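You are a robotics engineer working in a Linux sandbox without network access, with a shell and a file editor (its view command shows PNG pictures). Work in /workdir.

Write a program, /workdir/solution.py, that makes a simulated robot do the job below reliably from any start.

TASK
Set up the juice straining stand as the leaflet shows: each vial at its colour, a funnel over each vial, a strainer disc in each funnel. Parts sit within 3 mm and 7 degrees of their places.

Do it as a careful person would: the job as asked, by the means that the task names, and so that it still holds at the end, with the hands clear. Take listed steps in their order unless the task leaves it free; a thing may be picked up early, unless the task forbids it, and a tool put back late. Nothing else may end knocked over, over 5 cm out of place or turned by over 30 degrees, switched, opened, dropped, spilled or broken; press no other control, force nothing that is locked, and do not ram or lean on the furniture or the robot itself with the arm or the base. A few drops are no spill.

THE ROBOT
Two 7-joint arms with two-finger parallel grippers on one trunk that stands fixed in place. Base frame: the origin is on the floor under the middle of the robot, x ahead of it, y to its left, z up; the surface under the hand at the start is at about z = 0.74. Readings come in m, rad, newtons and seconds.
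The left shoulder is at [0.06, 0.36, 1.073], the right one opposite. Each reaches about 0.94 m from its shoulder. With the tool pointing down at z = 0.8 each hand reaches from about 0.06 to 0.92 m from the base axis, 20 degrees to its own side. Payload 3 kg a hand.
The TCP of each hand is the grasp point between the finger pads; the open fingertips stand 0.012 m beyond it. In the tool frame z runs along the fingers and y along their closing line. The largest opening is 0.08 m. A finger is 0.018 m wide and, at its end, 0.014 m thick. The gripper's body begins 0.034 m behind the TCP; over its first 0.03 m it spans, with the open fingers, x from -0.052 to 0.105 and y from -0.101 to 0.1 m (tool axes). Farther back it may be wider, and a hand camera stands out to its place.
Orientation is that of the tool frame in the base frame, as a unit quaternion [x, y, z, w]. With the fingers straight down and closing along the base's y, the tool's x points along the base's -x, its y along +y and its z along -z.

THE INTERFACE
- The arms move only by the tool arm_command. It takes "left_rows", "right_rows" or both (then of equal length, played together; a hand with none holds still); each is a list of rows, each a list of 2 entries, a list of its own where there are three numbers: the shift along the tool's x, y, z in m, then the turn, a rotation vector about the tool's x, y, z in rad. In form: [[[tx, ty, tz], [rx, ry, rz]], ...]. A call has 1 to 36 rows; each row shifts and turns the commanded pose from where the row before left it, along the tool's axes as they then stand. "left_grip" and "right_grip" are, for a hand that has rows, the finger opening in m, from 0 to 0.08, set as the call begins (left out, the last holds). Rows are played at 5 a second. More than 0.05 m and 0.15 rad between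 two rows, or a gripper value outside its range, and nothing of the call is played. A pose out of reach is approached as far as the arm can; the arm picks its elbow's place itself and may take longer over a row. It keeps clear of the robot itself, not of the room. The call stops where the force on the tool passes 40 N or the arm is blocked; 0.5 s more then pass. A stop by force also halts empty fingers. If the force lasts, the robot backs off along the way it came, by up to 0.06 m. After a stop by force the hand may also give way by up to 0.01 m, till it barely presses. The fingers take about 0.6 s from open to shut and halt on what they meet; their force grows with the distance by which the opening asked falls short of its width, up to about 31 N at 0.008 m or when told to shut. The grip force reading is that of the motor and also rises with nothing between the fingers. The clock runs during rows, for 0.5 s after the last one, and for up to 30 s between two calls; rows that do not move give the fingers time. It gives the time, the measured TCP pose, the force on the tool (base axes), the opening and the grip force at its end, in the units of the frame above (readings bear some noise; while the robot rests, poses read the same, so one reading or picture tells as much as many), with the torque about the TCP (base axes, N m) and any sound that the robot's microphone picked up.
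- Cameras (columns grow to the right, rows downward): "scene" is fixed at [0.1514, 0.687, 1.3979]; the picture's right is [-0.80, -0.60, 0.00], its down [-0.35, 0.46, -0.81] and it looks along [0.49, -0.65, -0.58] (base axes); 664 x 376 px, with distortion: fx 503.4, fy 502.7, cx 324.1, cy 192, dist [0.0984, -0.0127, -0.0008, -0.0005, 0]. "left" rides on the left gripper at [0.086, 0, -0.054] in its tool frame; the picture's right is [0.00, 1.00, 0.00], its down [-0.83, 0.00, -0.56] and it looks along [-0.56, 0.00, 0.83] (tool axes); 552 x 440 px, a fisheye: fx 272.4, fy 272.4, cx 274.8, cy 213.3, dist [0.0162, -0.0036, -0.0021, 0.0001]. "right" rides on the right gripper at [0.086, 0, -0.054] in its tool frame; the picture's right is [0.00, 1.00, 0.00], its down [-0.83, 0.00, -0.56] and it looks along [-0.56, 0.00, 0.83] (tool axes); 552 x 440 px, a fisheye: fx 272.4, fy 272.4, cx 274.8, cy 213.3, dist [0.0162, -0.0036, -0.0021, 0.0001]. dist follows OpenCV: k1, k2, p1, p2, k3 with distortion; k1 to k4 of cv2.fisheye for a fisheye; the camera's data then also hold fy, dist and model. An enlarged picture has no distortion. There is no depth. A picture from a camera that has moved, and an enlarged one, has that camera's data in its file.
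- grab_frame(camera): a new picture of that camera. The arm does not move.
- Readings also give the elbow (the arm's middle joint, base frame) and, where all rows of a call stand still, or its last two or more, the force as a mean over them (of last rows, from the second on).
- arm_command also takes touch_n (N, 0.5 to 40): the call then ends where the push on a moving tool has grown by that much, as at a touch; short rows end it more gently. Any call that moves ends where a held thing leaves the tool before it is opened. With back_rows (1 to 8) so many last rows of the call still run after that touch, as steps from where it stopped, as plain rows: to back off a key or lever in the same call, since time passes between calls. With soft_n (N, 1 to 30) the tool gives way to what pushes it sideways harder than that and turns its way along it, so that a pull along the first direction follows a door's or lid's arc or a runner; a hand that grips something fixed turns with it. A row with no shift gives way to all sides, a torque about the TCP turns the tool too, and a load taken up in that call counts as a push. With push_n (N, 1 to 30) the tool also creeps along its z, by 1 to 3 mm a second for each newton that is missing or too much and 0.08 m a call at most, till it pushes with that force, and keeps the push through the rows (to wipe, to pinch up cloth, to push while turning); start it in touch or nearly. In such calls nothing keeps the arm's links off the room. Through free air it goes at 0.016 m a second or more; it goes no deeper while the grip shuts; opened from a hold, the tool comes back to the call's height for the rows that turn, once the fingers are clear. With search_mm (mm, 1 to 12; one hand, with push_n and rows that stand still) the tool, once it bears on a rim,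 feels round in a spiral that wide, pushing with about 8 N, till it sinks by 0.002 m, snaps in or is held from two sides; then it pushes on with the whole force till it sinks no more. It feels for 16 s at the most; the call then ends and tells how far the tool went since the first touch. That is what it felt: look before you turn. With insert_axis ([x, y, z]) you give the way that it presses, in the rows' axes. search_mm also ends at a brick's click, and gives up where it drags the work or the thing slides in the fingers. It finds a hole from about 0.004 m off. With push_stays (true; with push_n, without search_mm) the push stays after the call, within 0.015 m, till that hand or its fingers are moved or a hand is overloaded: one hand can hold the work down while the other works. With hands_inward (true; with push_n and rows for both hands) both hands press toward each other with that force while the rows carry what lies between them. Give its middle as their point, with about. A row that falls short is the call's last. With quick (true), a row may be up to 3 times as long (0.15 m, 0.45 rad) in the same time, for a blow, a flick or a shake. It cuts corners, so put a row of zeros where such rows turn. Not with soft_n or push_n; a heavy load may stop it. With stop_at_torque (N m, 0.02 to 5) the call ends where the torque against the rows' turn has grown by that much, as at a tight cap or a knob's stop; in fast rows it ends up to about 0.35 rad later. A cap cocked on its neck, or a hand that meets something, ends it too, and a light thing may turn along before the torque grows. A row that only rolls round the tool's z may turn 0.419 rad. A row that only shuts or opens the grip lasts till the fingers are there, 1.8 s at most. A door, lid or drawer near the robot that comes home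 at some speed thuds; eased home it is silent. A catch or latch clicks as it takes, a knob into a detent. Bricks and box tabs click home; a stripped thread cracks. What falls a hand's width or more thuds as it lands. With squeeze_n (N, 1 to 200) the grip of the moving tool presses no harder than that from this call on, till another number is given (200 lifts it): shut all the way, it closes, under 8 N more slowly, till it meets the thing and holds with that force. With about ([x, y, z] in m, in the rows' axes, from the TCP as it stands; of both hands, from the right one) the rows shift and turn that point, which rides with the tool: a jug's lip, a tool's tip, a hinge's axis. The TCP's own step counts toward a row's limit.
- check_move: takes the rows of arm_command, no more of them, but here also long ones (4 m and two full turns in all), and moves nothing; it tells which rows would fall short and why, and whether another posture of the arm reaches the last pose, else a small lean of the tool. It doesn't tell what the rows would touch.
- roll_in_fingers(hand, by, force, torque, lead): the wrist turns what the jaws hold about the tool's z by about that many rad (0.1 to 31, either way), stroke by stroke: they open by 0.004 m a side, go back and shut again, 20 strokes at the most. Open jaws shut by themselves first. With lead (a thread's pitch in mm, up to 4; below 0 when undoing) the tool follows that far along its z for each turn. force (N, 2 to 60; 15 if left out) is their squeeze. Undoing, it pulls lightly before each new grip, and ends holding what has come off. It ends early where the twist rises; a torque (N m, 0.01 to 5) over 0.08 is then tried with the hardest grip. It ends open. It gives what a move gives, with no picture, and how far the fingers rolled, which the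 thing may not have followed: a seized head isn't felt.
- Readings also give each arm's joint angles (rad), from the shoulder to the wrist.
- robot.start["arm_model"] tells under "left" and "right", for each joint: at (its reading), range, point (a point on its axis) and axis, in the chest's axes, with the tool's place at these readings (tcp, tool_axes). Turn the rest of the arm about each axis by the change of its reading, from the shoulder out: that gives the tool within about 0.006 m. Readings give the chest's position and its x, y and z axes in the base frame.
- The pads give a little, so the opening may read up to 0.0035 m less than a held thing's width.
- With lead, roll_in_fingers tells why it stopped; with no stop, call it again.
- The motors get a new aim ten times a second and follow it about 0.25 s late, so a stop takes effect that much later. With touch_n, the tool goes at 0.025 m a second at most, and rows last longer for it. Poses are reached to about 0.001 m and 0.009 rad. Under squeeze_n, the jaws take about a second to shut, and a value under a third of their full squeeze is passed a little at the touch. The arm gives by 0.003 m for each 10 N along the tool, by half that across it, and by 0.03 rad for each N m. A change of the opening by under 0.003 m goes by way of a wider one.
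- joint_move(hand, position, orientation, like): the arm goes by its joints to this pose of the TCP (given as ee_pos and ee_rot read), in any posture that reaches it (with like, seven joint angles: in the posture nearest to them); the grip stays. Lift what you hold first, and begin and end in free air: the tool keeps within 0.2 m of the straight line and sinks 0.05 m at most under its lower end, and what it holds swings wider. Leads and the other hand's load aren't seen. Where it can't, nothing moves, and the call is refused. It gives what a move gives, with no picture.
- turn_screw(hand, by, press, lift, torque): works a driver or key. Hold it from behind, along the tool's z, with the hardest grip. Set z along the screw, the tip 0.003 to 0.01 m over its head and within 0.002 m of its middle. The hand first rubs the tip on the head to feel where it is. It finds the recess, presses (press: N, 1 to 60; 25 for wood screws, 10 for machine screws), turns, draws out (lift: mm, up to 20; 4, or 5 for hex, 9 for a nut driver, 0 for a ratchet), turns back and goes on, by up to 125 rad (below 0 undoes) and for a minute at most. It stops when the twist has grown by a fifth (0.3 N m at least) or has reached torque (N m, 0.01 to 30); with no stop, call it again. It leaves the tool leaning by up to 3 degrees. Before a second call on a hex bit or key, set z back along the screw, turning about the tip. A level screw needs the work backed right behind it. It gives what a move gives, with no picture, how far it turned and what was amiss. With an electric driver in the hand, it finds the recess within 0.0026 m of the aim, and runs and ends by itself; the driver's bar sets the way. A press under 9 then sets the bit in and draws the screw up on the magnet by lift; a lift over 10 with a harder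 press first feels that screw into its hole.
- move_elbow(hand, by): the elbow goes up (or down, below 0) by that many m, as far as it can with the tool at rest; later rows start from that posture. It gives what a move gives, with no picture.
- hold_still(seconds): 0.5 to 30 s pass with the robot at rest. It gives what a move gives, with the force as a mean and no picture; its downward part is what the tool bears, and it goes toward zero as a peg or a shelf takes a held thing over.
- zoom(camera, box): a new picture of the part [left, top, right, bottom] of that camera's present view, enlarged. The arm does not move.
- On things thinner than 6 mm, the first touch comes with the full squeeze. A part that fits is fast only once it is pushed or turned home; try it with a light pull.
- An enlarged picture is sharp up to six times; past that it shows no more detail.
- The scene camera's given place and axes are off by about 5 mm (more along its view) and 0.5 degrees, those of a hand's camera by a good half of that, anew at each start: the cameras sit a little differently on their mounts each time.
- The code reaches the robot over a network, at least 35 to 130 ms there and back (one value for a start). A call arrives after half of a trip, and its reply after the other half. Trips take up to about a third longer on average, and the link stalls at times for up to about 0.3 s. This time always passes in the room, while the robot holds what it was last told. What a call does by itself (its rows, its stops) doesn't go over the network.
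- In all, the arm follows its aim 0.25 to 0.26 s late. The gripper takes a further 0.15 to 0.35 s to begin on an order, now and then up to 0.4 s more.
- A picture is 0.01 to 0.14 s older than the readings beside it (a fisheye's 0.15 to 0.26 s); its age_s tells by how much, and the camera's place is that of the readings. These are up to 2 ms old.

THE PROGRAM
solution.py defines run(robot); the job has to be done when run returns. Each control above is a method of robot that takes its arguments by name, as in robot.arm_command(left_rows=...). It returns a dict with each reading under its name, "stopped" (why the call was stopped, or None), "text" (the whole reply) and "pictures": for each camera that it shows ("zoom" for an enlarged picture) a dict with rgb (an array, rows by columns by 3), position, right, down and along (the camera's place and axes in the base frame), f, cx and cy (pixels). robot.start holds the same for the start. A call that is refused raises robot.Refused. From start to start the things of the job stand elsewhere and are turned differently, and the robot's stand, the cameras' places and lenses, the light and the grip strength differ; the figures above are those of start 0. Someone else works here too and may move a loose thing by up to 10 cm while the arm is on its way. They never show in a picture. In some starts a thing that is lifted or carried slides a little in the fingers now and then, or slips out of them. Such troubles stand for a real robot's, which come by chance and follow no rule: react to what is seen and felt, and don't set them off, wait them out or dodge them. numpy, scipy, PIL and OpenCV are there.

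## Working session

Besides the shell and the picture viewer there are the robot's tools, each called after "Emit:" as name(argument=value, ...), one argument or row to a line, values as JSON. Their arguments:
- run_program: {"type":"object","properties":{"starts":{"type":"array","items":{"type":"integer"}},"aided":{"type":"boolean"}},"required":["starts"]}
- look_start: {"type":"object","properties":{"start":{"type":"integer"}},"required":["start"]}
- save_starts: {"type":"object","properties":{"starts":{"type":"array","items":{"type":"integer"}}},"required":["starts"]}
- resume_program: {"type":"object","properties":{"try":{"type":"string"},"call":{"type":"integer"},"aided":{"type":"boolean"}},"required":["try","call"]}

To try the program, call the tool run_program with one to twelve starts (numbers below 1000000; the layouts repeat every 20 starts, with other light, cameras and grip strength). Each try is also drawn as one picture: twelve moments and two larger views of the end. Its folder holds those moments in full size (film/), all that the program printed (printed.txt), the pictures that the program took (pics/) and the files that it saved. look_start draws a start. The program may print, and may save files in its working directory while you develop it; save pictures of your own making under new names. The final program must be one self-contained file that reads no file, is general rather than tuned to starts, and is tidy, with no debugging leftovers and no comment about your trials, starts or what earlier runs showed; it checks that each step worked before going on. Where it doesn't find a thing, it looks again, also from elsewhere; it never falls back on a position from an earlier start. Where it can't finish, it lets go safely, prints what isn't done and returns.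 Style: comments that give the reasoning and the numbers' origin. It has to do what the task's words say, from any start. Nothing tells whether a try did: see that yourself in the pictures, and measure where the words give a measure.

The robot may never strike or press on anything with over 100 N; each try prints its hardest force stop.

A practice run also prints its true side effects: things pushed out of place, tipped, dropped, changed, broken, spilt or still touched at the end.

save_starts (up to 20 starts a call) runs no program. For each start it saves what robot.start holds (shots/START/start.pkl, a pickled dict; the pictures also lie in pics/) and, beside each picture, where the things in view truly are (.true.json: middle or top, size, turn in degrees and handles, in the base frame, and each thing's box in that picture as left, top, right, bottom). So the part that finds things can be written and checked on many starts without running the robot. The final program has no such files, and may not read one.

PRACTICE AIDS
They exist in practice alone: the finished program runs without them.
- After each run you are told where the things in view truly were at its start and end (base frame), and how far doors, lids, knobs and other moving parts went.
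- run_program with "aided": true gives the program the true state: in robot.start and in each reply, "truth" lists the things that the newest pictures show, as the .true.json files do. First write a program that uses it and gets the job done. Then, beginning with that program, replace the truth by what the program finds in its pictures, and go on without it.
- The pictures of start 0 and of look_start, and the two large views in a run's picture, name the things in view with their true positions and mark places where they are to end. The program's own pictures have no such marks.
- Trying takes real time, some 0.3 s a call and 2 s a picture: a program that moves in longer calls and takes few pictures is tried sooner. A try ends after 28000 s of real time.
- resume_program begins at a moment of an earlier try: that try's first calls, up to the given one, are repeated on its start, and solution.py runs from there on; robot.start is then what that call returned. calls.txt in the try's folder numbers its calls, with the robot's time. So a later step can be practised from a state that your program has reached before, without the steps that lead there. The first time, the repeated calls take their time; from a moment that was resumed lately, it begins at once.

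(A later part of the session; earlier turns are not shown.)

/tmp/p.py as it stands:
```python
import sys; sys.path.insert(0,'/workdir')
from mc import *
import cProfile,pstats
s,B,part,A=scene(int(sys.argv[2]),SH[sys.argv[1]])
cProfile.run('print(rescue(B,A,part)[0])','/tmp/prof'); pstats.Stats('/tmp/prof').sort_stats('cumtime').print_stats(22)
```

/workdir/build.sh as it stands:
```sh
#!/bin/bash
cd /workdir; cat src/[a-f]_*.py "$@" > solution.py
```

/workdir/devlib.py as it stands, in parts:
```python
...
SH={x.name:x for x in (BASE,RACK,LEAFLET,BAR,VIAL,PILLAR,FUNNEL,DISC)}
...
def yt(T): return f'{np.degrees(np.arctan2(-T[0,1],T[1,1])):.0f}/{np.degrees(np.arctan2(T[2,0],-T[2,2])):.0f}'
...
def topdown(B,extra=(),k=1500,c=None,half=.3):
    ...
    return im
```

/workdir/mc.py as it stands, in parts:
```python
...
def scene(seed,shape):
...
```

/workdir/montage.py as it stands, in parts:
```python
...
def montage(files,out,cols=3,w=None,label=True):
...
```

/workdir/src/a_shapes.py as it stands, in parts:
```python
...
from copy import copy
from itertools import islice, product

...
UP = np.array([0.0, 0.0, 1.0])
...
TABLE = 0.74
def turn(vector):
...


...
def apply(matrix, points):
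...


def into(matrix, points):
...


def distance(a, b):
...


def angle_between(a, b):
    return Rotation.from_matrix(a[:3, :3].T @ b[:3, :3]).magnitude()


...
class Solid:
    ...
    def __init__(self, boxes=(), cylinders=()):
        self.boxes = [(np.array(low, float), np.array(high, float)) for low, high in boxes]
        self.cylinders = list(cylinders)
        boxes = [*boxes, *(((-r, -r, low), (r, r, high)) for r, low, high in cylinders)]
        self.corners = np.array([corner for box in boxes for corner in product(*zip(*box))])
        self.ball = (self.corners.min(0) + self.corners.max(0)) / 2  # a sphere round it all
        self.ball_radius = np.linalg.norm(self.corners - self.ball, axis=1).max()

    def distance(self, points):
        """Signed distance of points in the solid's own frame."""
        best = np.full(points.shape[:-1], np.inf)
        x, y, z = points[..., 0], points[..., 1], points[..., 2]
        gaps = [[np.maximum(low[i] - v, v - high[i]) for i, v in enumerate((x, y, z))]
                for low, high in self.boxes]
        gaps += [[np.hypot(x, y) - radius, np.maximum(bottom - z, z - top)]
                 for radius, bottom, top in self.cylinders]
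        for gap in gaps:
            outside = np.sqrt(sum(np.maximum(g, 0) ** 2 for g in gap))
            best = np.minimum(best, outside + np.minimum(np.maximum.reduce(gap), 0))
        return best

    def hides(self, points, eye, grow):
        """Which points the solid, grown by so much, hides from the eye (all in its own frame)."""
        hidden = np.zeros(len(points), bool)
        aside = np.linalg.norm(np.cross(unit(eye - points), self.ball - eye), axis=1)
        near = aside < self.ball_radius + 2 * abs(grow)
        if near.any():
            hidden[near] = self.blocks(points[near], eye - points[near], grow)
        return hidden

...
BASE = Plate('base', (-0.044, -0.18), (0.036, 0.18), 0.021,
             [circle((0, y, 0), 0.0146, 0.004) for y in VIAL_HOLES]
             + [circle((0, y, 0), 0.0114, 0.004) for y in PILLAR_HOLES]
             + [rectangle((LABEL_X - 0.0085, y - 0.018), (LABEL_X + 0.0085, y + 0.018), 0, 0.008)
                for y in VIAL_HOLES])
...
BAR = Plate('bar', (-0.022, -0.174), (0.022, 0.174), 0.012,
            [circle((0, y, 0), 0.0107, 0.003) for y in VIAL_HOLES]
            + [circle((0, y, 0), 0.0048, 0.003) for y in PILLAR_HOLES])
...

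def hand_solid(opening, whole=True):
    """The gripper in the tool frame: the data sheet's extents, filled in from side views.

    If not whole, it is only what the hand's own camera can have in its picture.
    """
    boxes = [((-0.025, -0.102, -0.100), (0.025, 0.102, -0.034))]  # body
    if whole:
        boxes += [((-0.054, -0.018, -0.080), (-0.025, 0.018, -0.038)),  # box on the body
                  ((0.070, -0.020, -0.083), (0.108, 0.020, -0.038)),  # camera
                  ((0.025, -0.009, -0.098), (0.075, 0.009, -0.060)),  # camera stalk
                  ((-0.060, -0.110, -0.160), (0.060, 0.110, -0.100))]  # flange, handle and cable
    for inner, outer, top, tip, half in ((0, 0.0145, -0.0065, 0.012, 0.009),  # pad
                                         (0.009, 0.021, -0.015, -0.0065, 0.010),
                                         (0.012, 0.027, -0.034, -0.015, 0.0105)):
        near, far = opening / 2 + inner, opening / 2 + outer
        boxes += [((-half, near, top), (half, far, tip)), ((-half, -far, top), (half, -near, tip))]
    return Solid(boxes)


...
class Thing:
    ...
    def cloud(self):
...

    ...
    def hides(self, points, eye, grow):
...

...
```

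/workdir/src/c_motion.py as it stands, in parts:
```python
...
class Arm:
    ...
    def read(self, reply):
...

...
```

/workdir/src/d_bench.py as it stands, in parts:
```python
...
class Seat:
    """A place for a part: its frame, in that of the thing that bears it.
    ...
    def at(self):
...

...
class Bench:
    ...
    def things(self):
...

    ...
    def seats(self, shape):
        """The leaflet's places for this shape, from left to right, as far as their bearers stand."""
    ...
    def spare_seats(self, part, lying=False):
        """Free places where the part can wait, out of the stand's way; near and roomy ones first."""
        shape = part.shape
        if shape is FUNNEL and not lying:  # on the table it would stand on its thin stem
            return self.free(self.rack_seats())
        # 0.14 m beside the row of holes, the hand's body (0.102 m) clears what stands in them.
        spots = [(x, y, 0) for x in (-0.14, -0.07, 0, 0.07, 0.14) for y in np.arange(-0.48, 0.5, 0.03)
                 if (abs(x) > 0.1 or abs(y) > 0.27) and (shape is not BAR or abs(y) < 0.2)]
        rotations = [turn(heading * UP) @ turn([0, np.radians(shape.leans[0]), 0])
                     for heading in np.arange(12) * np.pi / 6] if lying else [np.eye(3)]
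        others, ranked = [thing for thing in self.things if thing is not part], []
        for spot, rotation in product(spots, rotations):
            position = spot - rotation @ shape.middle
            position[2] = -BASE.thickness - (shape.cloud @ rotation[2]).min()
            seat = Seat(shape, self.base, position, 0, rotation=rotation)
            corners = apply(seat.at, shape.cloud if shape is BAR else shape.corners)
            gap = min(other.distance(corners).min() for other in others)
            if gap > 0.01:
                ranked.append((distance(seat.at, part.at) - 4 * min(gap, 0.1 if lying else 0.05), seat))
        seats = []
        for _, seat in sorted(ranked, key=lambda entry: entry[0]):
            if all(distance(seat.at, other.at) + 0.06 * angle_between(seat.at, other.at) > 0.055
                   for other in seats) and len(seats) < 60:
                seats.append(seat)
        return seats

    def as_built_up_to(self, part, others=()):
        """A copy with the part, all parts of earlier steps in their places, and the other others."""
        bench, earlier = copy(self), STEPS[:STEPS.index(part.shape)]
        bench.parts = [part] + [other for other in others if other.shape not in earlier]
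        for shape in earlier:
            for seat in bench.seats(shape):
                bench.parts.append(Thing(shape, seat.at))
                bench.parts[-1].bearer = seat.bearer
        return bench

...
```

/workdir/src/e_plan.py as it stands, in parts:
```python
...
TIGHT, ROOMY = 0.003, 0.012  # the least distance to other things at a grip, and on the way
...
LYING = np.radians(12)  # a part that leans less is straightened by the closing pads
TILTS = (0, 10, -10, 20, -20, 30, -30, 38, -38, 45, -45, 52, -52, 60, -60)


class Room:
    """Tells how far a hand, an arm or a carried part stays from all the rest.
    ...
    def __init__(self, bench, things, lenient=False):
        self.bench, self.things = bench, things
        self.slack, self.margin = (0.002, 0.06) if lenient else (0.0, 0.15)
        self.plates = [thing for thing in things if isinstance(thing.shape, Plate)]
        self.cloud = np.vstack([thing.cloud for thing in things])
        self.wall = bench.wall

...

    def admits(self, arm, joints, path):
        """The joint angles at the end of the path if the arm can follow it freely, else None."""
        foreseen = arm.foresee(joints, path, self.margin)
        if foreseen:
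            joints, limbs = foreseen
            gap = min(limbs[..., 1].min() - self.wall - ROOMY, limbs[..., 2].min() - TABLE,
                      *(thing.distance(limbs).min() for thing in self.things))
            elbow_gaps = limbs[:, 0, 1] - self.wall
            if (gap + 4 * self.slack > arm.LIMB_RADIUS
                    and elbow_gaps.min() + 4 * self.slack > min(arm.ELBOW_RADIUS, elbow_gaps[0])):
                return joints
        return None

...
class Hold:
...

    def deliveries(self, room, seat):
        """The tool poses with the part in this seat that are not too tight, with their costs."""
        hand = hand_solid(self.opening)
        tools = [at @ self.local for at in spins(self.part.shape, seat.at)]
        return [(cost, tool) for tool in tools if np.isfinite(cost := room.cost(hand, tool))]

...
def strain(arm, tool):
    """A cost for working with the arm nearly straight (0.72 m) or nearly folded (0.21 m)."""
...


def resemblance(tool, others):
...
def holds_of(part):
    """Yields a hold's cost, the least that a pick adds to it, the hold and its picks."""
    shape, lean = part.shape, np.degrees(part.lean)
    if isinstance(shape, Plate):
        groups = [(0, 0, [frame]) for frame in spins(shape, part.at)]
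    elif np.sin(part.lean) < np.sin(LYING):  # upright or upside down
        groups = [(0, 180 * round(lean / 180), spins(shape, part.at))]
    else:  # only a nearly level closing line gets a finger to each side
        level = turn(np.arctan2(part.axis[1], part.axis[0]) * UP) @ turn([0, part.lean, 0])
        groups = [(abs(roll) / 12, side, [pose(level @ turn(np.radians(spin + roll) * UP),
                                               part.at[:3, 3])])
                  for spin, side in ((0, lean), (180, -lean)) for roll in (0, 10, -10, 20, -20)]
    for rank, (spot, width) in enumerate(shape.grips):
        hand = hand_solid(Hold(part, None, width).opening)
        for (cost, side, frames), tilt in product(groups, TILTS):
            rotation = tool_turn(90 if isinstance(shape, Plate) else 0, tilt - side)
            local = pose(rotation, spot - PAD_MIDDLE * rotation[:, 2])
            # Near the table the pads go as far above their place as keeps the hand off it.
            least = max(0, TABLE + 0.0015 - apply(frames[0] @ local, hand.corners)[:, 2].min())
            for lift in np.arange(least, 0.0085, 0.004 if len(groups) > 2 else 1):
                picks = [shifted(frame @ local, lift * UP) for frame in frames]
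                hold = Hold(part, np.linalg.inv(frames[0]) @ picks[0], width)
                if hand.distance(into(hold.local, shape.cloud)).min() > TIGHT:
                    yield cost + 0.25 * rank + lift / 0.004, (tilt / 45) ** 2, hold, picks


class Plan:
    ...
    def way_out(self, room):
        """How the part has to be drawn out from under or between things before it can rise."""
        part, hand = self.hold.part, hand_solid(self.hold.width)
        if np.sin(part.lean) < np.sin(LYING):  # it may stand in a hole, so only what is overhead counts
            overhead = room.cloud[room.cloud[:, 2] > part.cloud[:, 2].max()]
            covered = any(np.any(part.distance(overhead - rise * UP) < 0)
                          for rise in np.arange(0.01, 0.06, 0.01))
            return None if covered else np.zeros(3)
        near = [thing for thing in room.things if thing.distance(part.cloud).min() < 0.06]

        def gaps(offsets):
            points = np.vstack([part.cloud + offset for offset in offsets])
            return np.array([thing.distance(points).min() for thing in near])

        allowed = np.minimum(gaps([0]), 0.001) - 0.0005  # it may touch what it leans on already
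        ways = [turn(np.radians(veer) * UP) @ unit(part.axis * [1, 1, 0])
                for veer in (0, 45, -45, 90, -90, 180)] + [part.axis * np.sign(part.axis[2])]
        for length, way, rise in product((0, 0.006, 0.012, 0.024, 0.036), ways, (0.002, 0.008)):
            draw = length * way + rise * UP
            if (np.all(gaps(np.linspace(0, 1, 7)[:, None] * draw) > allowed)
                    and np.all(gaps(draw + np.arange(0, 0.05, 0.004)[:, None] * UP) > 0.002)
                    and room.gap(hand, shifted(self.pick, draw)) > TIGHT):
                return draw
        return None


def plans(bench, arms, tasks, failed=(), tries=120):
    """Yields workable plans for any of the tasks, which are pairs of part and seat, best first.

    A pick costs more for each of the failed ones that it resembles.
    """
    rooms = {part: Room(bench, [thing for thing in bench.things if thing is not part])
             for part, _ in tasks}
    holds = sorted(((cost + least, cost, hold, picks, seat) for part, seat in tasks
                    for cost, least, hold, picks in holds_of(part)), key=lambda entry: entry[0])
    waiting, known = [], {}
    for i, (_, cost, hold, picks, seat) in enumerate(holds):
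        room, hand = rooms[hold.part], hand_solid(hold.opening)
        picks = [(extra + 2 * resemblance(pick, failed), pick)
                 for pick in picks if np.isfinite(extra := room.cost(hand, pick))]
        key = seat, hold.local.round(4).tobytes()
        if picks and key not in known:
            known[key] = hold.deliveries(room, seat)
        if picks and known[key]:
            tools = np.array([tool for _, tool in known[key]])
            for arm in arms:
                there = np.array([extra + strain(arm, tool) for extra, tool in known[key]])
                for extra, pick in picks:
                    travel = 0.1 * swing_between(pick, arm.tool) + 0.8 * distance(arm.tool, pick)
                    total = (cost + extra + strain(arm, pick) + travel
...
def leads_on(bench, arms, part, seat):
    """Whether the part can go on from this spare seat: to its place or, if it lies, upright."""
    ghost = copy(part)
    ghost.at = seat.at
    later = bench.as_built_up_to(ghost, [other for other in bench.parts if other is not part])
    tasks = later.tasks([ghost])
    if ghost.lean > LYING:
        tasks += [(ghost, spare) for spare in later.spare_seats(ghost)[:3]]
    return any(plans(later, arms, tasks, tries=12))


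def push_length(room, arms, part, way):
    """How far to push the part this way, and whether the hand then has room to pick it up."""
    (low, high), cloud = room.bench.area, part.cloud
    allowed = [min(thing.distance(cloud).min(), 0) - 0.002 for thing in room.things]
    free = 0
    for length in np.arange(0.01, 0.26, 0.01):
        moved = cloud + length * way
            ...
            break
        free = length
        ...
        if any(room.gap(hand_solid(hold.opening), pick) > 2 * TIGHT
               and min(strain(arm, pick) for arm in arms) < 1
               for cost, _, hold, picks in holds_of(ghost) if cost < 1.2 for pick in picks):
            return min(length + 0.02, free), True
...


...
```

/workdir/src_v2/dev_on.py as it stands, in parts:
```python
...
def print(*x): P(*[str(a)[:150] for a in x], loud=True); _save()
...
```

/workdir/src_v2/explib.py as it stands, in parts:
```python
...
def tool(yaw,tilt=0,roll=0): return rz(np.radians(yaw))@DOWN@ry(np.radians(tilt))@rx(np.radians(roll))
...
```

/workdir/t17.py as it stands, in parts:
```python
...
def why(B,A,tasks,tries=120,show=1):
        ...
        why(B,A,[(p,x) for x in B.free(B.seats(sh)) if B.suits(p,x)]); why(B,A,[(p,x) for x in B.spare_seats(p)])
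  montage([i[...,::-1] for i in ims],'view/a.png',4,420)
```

```bash
cd /workdir && cat > ed.py <<'E'
def sub(f,a,b,n=1):
    s=open(f).read(); assert s.count(a)>=1,(f,a); assert n==0 or s.count(a)==n,(f,a,s.count(a)); open(f,'w').write(s.replace(a,b))
def span(f,a,b,new):
    s=open(f).read(); i=s.index(a); j=s.index(b,i) if b else len(s); open(f,'w').write(s[:i]+new+s[j:])
A,B,C,D,E,F=[f'/workdir/src/{x}.py' for x in 'a_shapes b_vision c_motion d_bench e_plan f_job'.split()]
E
python - <<'X'
from ed import *
sub(A,'''        self.corners = np.array([corner for box in boxes for corner in product(*zip(*box))])
''','''        self.corners = np.array([corner for box in boxes for corner in product(*zip(*box))])
        low, high = np.transpose(boxes, (1, 2, 0))[..., None]
        self.centres, self.halves = (low + high) / 2, (high - low) / 2
''')
span(A,'''        best = np.full(points.shape[:-1], np.inf)''','''    def hides(self, points, eye, grow):
        """Which points''','''        flat = points.reshape(-1, 3).T
        x, y, z = (np.abs(flat[i] - self.centres[i]) - self.halves[i] for i in range(3))
        if self.cylinders:
            first = len(self.boxes)
            x[first:], y[first:] = np.hypot(flat[0], flat[1]) - self.halves[0, first:], -np.inf
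        outside = np.sqrt(np.maximum(x, 0) ** 2 + np.maximum(y, 0) ** 2 + np.maximum(z, 0) ** 2)
        inside = np.minimum(np.maximum(np.maximum(x, y), z), 0)
        return (outside + inside).min(0).reshape(points.shape[:-1])

''')
sub(A,'''    return Rotation.from_matrix(a[:3, :3].T @ b[:3, :3]).magnitude()
''','''    return np.arccos(np.clip((np.sum(a[:3, :3] * b[:3, :3]) - 1) / 2, -1, 1))
''')
span(D,'''        others, ranked = [thing for thing in self.things if thing is not part], []''','''    def as_built_up_to''','''        seats = [Seat(shape, self.base, position, 0, rotation=rotation)
                 for rotation in rotations
                 for position in spots - (rotation @ shape.middle) * [1, 1, 0]
                 - (BASE.thickness + (shape.cloud @ rotation[2]).min()) * UP]
        points = np.array([apply(seat.at, shape.cloud if shape is BAR else shape.corners)
                           for seat in seats])
        gaps = np.min([other.distance(points).min(1) for other in self.things if other is not part], 0)
        costs = [distance(seat.at, part.at) for seat in seats] - 4 * np.minimum(gaps, 0.05 + 0.05 * lying)
        varied = []
        for seat in (seats[i] for i in np.argsort(costs) if gaps[i] > 0.01):
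            if len(varied) < 40 and all(
                    distance(seat.local, other.local) + 0.06 * angle_between(seat.local, other.local)
                    > 0.055 for other in varied):
                varied.append(seat)
        return varied

''')
span(E,'''        self.plates = [thing for thing in things if isinstance''','''    def admits''','''        self.clouds, self.wall = [thing.cloud for thing in things], bench.wall
        self.lows = np.array([cloud.min(0) for cloud in self.clouds]) - ROOMY
        self.highs = np.array([cloud.max(0) for cloud in self.clouds]) + ROOMY

    def gap(self, solid, at, floor=TABLE + 0.001):
        """The distance to the nearest thing, or ROOMY if that is more; 0 if under the floor."""
        corners = apply(at, solid.corners)
        low, high = corners.min(0), corners.max(0)
        if low[2] + self.slack < floor:
            return 0.0
        gap = low[1] - self.wall - 0.008
        for i in np.flatnonzero(((self.lows < high) & (self.highs > low)).all(1)):
            local = into(at, self.clouds[i])
            local = local[(np.abs(local - solid.ball) < solid.extent + ROOMY).all(1)]
            if len(local):
                gap = min(gap, solid.distance(local).min(), self.things[i].distance(corners).min())
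            if gap < -0.002:
                break
        return min(ROOMY, gap + self.slack)

    def cost(self, hand, tool):
        """Small for a roomy pose with the fingers straight down; endless if it is too tight."""
        tilt = np.degrees(np.arccos(np.clip(-tool[2, 2], -1, 1)))
        gap = self.gap(hand, tool) if tilt < STEEPEST else 0
        return 3 * ((ROOMY - gap) / (ROOMY - TIGHT)) ** 2 + (tilt / 45) ** 2 if gap > TIGHT else np.inf

''')
sub(A,'''        self.ball_radius = np.linalg.norm(self.corners - self.ball, axis=1).max()
''','''        self.ball_radius = np.linalg.norm(self.corners - self.ball, axis=1).max()
        self.extent = self.corners.max(0) - self.ball
''')
sub(E,'''TILTS = (0, 10, -10, 20, -20, 30, -30, 38, -38, 45, -45, 52, -52, 60, -60)
''','''TILTS = (0, 10, -10, 20, -20, 30, -30, 38, -38, 45, -45, 52, -52, 60, -60)
STEEPEST = 68  # degrees of tilt; beyond that the wrist comes down to the things on the table
''')
sub(E,'''            overhead = room.cloud[room.cloud[:, 2] > part.cloud[:, 2].max()]
''','''            overhead = np.vstack(room.clouds)
            overhead = overhead[overhead[:, 2] > part.cloud[:, 2].max()]
''')
sub(E,'''                if hand.distance(into(hold.local, shape.cloud)).min() > TIGHT:
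                    yield cost + 0.25 * rank + lift / 0.004, (tilt / 45) ** 2, hold, picks
''','''                yield cost + 0.25 * rank + lift / 0.004, (tilt / 45) ** 2, hold, picks
''')
sub(E,'''    def deliveries(self, room, seat):''','''    def fits(self):
        """Whether the open hand goes round the part without touching it."""
        return hand_solid(self.opening).distance(into(self.local, self.part.shape.cloud)).min() > TIGHT

    def least_tilt(self, seat):
        """Of the hand with the part in this seat, in degrees."""
        slant, lean = np.arccos(np.clip([-self.local[2, 2], seat.local[2, 2]], -1, 1))
        return np.degrees(abs(slant - lean))

    def deliveries(self, room, seat):''')
sub(A,'def hand_solid(','@lru_cache(maxsize=64)\ndef hand_solid(')
sub(A,'from itertools import','from functools import lru_cache\nfrom itertools import')
span(E,'def plans(bench','''        if picks and key not in known:''','''def plans(bench, arms, tasks, failed=(), tries=120, budget=np.inf):
    """Yields workable plans for any of the tasks, which are pairs of part and seat, best first.

    A pick costs more for each of the failed ones that it resembles.
    """
    rooms = {part: Room(bench, [thing for thing in bench.things if thing is not part])
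             for part, _ in tasks}
    holds = [(cost + least + (tilt / 45) ** 2, cost, hold, picks, seat)
             for part in rooms for cost, least, hold, picks in holds_of(part)
             for seat in (seat for other, seat in tasks if other is part)
             if (tilt := hold.least_tilt(seat)) < STEEPEST]
    holds = sorted((entry for entry in holds if entry[0] < budget), key=lambda entry: entry[0])
    waiting, known = [], {}
    for i, (_, cost, hold, picks, seat) in enumerate(holds):
        room, hand = rooms[hold.part], hand_solid(hold.opening)
        if hold not in known:
            known[hold] = [(extra + 2 * resemblance(pick, failed), pick) for pick in picks
                           if np.isfinite(extra := room.cost(hand, pick))]
        picks, key = known[hold] and hold.fits() and known[hold], (seat, hold.local.round(4).tobytes())
''')
sub(E,'tasks, tries=12))','tasks, tries=12, budget=4))')
sub(E,'''               and min(strain(arm, pick) for arm in arms) < 1
''','''               and min(strain(arm, pick) for arm in arms) < 1 and hold.fits()
''')
X
./build.sh; export OMP_NUM_THREADS=1 OPENBLAS_NUM_THREADS=1; python /tmp/p.py vial 0 | cut -c1-150 | tail -32 | head -24;  python /tmp/p.py pillar 103 | cut -c1-150 | tail -32| head -24
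```

```text
Mon Dec 21 21:14:57 2026    /tmp/prof

         2659976 function calls (2659848 primitive calls) in 8.449 seconds

   Ordered by: cumulative time
   List reduced from 217 to 22 due to restriction <22>

   ncalls  tottime  percall  cumtime  percall filename:lineno(function)
        1    0.000    0.000    8.449    8.449 {built-in method builtins.exec}
        1    0.000    0.000    8.449    8.449 <string>:1(<module>)
        1    0.002    0.002    8.448    8.448 /workdir/mc.py:26(rescue)
       28    0.114    0.004    7.935    0.283 /workdir/solution.py:1439(plans)
       14    0.000    0.000    6.867    0.491 /workdir/mc.py:29(<genexpr>)
       12    0.005    0.000    6.867    0.572 /workdir/solution.py:1481(leads_on)
    18/12    0.000    0.000    6.571    0.548 {built-in method builtins.any}
       13    0.001    0.000    2.936    0.226 /workdir/solution.py:1390(works)
    10532    0.532    0.000    2.720    0.000 /workdir/solution.py:1240(gap)
       34    0.003    0.000    2.611    0.077 /workdir/solution.py:1275(route)
     7242    0.072    0.000    2.575    0.000 /workdir/solution.py:1256(cost)
       71    0.003    0.000    2.297    0.032 /workdir/solution.py:1262(admits)
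       71    0.398    0.006    2.204    0.031 /workdir/solution.py:834(foresee)
       13    0.001    0.000    2.049    0.158 /workdir/solution.py:1329(carry)
      226    0.033    0.000    1.850    0.008 /workdir/solution.py:1323(deliveries)
    15806    0.760    0.000    1.424    0.000 /workdir/solution.py:107(distance)
Mon Dec 21 21:15:29 2026    /tmp/prof

         5022366 function calls (5022231 primitive calls) in 31.125 seconds

   Ordered by: cumulative time
   List reduced from 225 to 22 due to restriction <22>

   ncalls  tottime  percall  cumtime  percall filename:lineno(function)
        1    0.000    0.000   31.125   31.125 {built-in method builtins.exec}
        1    0.000    0.000   31.125   31.125 <string>:1(<module>)
        1    0.001    0.001   31.125   31.125 /workdir/mc.py:26(rescue)
  131/125    0.003    0.000   25.203    0.202 {built-in method builtins.any}
       32    0.214    0.007   20.646    0.645 /workdir/solution.py:1439(plans)
       14    0.000    0.000   20.584    1.470 /workdir/mc.py:29(<genexpr>)
       17    0.008    0.000   20.584    1.211 /workdir/solution.py:1481(leads_on)
    24335    3.375    0.000   16.568    0.001 /workdir/solution.py:1240(gap)
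    19826    0.323    0.000   15.108    0.001 /workdir/solution.py:1256(cost)
      671    0.159    0.000   11.925    0.018 /workdir/solution.py:1323(deliveries)
        4    0.001    0.000   10.163    2.541 {built-in method builtins.next}
        2    0.138    0.069    9.145    4.572 /workdir/solution.py:1512(pushes)
    74971    4.727    0.000    9.064    0.000 /workdir/solution.py:107(distance)
    16876    1.215    0.000    5.856    0.000 /workdir/solution.py:1355(holds_of)
        4    0.004    0.001    5.589    1.397 /workdir/solution.py:1492(push_length)
     1691    0.035    0.000    5.402    0.003 /workdir/solution.py:1505(<genexpr>)
```

```bash
cd /workdir && python - <<'X'
from ed import *
sub(E,'''                gap = min(gap, solid.distance(local).min(), self.things[i].distance(corners).min())
''','''                gap = min(gap, solid.distance(local).min())
                if isinstance(self.things[i].shape, Plate):  # its points lie further apart
                    gap = min(gap, self.things[i].distance(corners).min())
''')
X
./build.sh; export OMP_NUM_THREADS=1 OPENBLAS_NUM_THREADS=1; (timeout 560 python mc.py vial 0 40 > /tmp/m1.txt 2>&1 & timeout 560 python mc.py pillar 100 140 > /tmp/m2.txt 2>&1; wait); for f in /tmp/m1.txt /tmp/m2.txt; do echo $(wc -l < $f) $(grep -c direct $f) $(grep -c spare $f) $(grep -c lay $f); grep -E "push|NONE|Error" $f; done
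```

```text
40 17 1 17
8 L14 1 [ 0.093 -0.024  0.01 ]  180 hd 176 push left -4/0 [0.003 0.035] 24s
18 L17 1 [ 0.009  0.243 -0.007]  90 hd -102 push left 78/-12 [-0.007 -0.034] 18s
19 L11 2 [-0.099  0.268  0.01 ]  180 hd -144 push left 36/-12 [ 0.021 -0.028] 21s
27 L0 3 [ 0.178  0.114 -0.007]  90 hd 80 push left 170/35 [-0.006 -0.034] 24s
37 L3 3 [ 0.121  0.102 -0.007]  90 hd 52 push left 142/22 [0.034 0.043] 20s
40 24 0 13
103 L11 0 [ 0.064  0.065 -0.01 ]  90 hd -95 push left 175/-12 [0.016 0.194] 19s
110 L11 1 [-0.108  0.01  -0.01 ]  90 hd -105 push left -180/-22 [ 0.044 -0.011] 17s
119 L8 1 [-0.072 -0.05  -0.01 ]  90 hd 96 push left 6/-12 [-0.025  0.254] 19s
```

```bash
cd /workdir; export OMP_NUM_THREADS=1 OPENBLAS_NUM_THREADS=1; (timeout 560 python mc.py funnel 200 240 > /tmp/m3.txt 2>&1 & timeout 560 python mc.py disc 300 340 > /tmp/m4.txt 2>&1; wait); for f in /tmp/m3.txt /tmp/m4.txt; do echo $(wc -l < $f) $(grep -c direct $f) $(grep -c spare $f) $(grep -c lay $f); grep -E "push|NONE|Error" $f; done
```

```text
21 6 0 4
201 L5 3 [-0.032 -0.131  0.028]  180 hd 102 NONE seats 6  27s
202 L3 1 [ 0.091 -0.12  -0.   ]  90 hd 85 NONE seats 6  34s
206 L10 0 [-0.026  0.042  0.018]  58 hd -108 NONE seats 6  26s
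208 L17 0 [-0.034  0.156  0.021]  90 hd 109 push right 94/-22 [ 0.011 -0.033] 37s
209 L14 4 [ 0.072 -0.068 -0.003]  58 hd -50 push right -155/-12 [-0.019 -0.016] 25s
211 L3 3 [-0.074 -0.073 -0.   ]  90 hd -106 push left -16/-22 [-0.029 -0.101] 23s
214 L0 2 [ 0.144  0.022 -0.003]  58 hd -136 NONE seats 2  93s
215 L17 4 [-0.069 -0.145 -0.003]  58 hd 129 push right -171/22 [-0.043 -0.035] 19s
218 L11 4 [ 0.028 -0.134  0.018]  58 hd -74 NONE seats 6  25s
219 L2 2 [ 0.09  -0.153 -0.   ]  90 hd -97 push right 173/0 [-0.007 -0.055] 41s
220 L15 3 [0.085 0.004 0.007]  180 hd 125 NONE seats 6  78s
32 4 0 0
300 L0 3 [-0.064 -0.234 -0.009]  104 hd -8 push right 82/0 [0.005 0.035] 22s
301 L4 4 [-0.124 -0.453 -0.009]  104 hd -146 push right 34/0 [-0.021 -0.014] 17s
302 L16 0 [-0.071  0.101 -0.009]  104 hd 17 push right 2/-22 [-0.01   0.033] 15s
303 L8 4 [-0.059 -0.343 -0.009]  104 hd 9 push right 9/0 [ 0.006 -0.035] 15s
305 L6 0 [-0.08   0.048 -0.009]  104 hd -51 push right 9/-22 [-0.027 -0.022] 16s
306 L16 4 [-0.063 -0.221 -0.009]  104 hd 19 push right 19/0 [0.033 0.011] 16s
307 L19 1 [ 0.052 -0.173 -0.009]  104 hd -122 NONE seats 0  19s
308 L12 0 [ 0.096  0.07  -0.009]  104 hd 103 push left -167/-12 [ 0.012 -0.054] 24s
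309 L11 1 [-0.076  0.023 -0.009]  104 hd 121 NONE seats 0  17s
310 L2 1 [-0.021  0.047  0.012]  104 hd 107 NONE seats 0  17s
311 L6 0 [ 0.081  0.065 -0.009]  104 hd 33 push left -147/-22 [-0.021 -0.014] 16s
312 L0 2 [ 0.135 -0.108 -0.009]  104 hd 127 NONE seats 0  30s
314 L9 0 [-0.121 -0.283 -0.009]  104 hd -132 push right -42/12 [ 0.041 -0.037] 16s
315 L12 3 [-0.082 -0.204 -0.009]  104 hd -17 push right 73/0 [ 0.033 -0.01 ] 22s
316 L0 0 [ 0.096  0.126 -0.009]  104 hd -8 NONE seats 0  37s
319 L18 4 [-0.033 -0.171  0.012]  104 hd 26 push left -154/50 [ 0.015 -0.031] 17s
320 L5 3 [-0.037 -0.041  0.012]  104 hd 17 NONE seats 0  14s
321 L7 2 [ 0.016 -0.425 -0.009]  104 hd 154 NONE seats 0  12s
322 L1 3 [-0.077 -0.142 -0.009]  104 hd 27 push right 12/0 [ 0.011 -0.022] 21s
323 L16 0 [-0.116 -0.133 -0.009]  104 hd 81 push right -9/0 [-0.012 -0.074] 19s
324 L9 2 [-0.035 -0.1    0.012]  104 hd -54 push right 171/50 [ 0.021 -0.028] 16s
325 L0 0 [ 0.089 -0.2   -0.009]  104 hd -147 push right 123/-12 [ 0.014 -0.021] 24s
326 L4 2 [-0.096 -0.338 -0.009]  104 hd 160 push right -20/12 [-0.012 -0.033] 14s
327 L7 2 [ 0.055  0.01  -0.009]  104 hd -113 NONE seats 0  20s
328 L5 2 [ 0.099  0.033 -0.009]  104 hd 25 push left -170/-12 [ 0.015 -0.032] 25s
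329 L13 1 [-0.067 -0.338 -0.009]  104 hd -170 push right -170/0 [-0.009  0.054] 19s
330 L10 2 [-0.082 -0.141 -0.009]  104 hd -71 push right 19/-12 [-0.037  0.109] 24s
331 L2 4 [ 0.084 -0.095 -0.009]  104 hd -135 push right -180/-12 [ 0.025 -0.025] 24s
```

```bash
cd /workdir && sed -i 's/tries=12, budget=4))/tries=12, budget=6))/' src/e_plan.py && ./build.sh && export OMP_NUM_THREADS=1 OPENBLAS_NUM_THREADS=1 && cat > t24.py <<'E'
from mc import *
from t17 import why
ims=[]
for a in sys.argv[1:]:
    n,seed=a.split(':'); s,B,part,A=scene(int(seed),SH[n]); room=Room(B,[t for t in B.things if t is not part])
    ims.append(topdown(B,k=900,c=part.middle,half=.22))
    picks=[(round(c,1),yt(p),round(room.gap(hand_solid(h.opening),p)*1e3),[round(strain(a,p),1) for a in A]) for c,l,h,P in holds_of(part) for p in P if room.gap(hand_solid(h.opening),p)>TIGHT and h.fits()]
    print(seed,B.base.middle,len(picks),sorted(picks)[:4])
    al=part.at[:2,2]
    print('  ',[ (round(np.degrees(h)),push_length(room,A,part,turn(h*UP)[:,0])) for h in np.arctan2(al[1],al[0])+np.arange(4)*np.pi/2])
    seats=list(islice((x for x in B.spare_seats(part,True) if leads_on(B,A,part,x)),6)); print('   seats',[(x.local[:2,3].round(2).tolist(),round(np.degrees(np.arctan2(x.at[1,2],x.at[0,2])))) for x in seats])
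    if picks and seats: why(B,A,[(part,x) for x in seats])
montage([i[...,::-1] for i in ims],'view/a.png',4,400)
E
python t24.py funnel:202 funnel:214 funnel:220 funnel:218 > /tmp/o1.txt 2>&1 & sleep 1; sed 's#view/a.png#view/b.png#' t24.py > t24b.py; python t24b.py disc:301 disc:312 disc:316 disc:321 > /tmp/o2.txt 2>&1; wait; cat /tmp/o1.txt /tmp/o2.txt | sed 's/np.float64//g' | cut -c1-330; python -c "
from montage import montage
montage(['view/a.png','view/b.png'],'view/c.png',1,1600)"
```

```text
202 [ 0.609 -0.001  0.761] 0 []
   [(85, (0.05, False)), (175, ((0.03), False)), (265, (0.05, False)), (355, (0.05, False))]
   seats [([-0.13, -0.11], 120), ([-0.13, -0.05], 120), ([-0.13, -0.04], -120), ([-0.14, -0.09], 90), ([-0.11, -0.09], 180), ([-0.14, -0.06], -90)]
214 [0.709 0.05  0.761] 343 [((0.0), '-136/-10', 12, [inf, inf]), ((0.0), '-136/-20', 12, [inf, inf]), ((0.0), '-136/0', 6, [inf, inf]), ((0.0), '44/-0', 6, [inf, inf])]
   [(-136, (0.05, False)), (-46, (0.05, False)), (44, (0.05, False)), (134, (0.05, False))]
   seats [([0.14, -0.09], -90), ([0.15, 0.19], 120), ([0.14, 0.27], 90), ([0.08, 0.28], 120)]
   {} 8s []
220 [0.659 0.101 0.761] 30 [((0.5), '-10/38', 3, [inf, inf]), ((0.5), '-10/45', 9, [inf, inf]), ((0.5), '-25/38', 5, [inf, inf]), ((0.5), '5/38', 5, [inf, inf])]
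   [(125, ((0.03), True)), (215, ((0.03), True)), (305, ((0.03), True)), (395, ((0.03), True))]
   seats [([0.14, 0.15], 90), ([0.15, 0.25], 120), ([0.14, 0.06], 90), ([0.15, 0.19], 120), ([0.15, 0.1], 120), ([0.08, 0.28], 120)]
   {} 1s []
218 [0.659 0.05  0.761] 0 []
   [(-74, ((0.05), True)), (16, (0.05, False)), (106, ((0.01), False)), (196, (0, False))]
   seats [([-0.13, -0.08], 120), ([-0.13, -0.02], 120), ([-0.14, -0.06], 90), ([-0.13, -0.01], -120), ([-0.11, -0.06], 180), ([-0.14, -0.03], -90)]
301 [0.609 0.05  0.761] 178 [((0.7), '-146/-0', 12, [inf, 0.0]), ((0.7), '34/0', 12, [inf, 0.0]), ((0.8), '-146/-0', 12, [inf, 0.0]), ((0.8), '-146/-0', 12, [inf, 0.0])]
   [(-146, ((0.02), True)), (-56, ((0.03), True)), (34, ((0.03), True)), (124, ((0.03), True))]
   seats [([-0.14, -0.44], 90), ([-0.13, -0.47], 120), ([-0.15, -0.47], 60), ([-0.14, -0.5], 90), ([-0.14, -0.38], 90), ([-0.13, -0.41], 120)]
   {'ok': 1} 0s ['right 34/0>-60/-0 gap 12 [ 0.48  -0.359  0.757]']
312 [0.709 0.05  0.761] 74 [((0.8), '-53/0', 12, [inf, inf]), ((0.8), '-53/10', 12, [inf, inf]), ((0.8), '127/-0', 12, [inf, inf]), ((0.8), '127/-10', 12, [inf, inf])]
   [(127, (0.05, False)), (217, ((0.09999999999999999), True)), (307, (0.05, False)), (397, (0.05, False))]
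   seats []
316 [0.709 0.05  0.761] 65 [((0.7), '172/0', 12, [(1.6), inf]), ((0.8), '-8/45', 5, [inf, inf]), ((0.8), '172/-10', 5, [(1.5), inf]), ((0.8), '172/-20', 12, [inf, inf])]
   [(-8, ((0.03), True)), (82, ((0.06999999999999999), True)), (172, ((0.03), False)), (262, (0.05, False))]
   seats [([0.07, 0.28], 90), ([-0.0, 0.28], 90), ([0.01, 0.31], 120), ([0.15, 0.16], 120)]
   {"left ['approach ik']": 68} 18s []
321 [0.608 0.1   0.761] 0 []
   [(154, ((0.01), False)), (244, ((0.05), True)), (334, ((0.06999999999999999), True)), (424, (0, False))]
   seats [([0.05, -0.48], 0), ([-0.13, -0.5], 120), ([-0.14, -0.2], 90), ([-0.12, -0.22], 150)]
```

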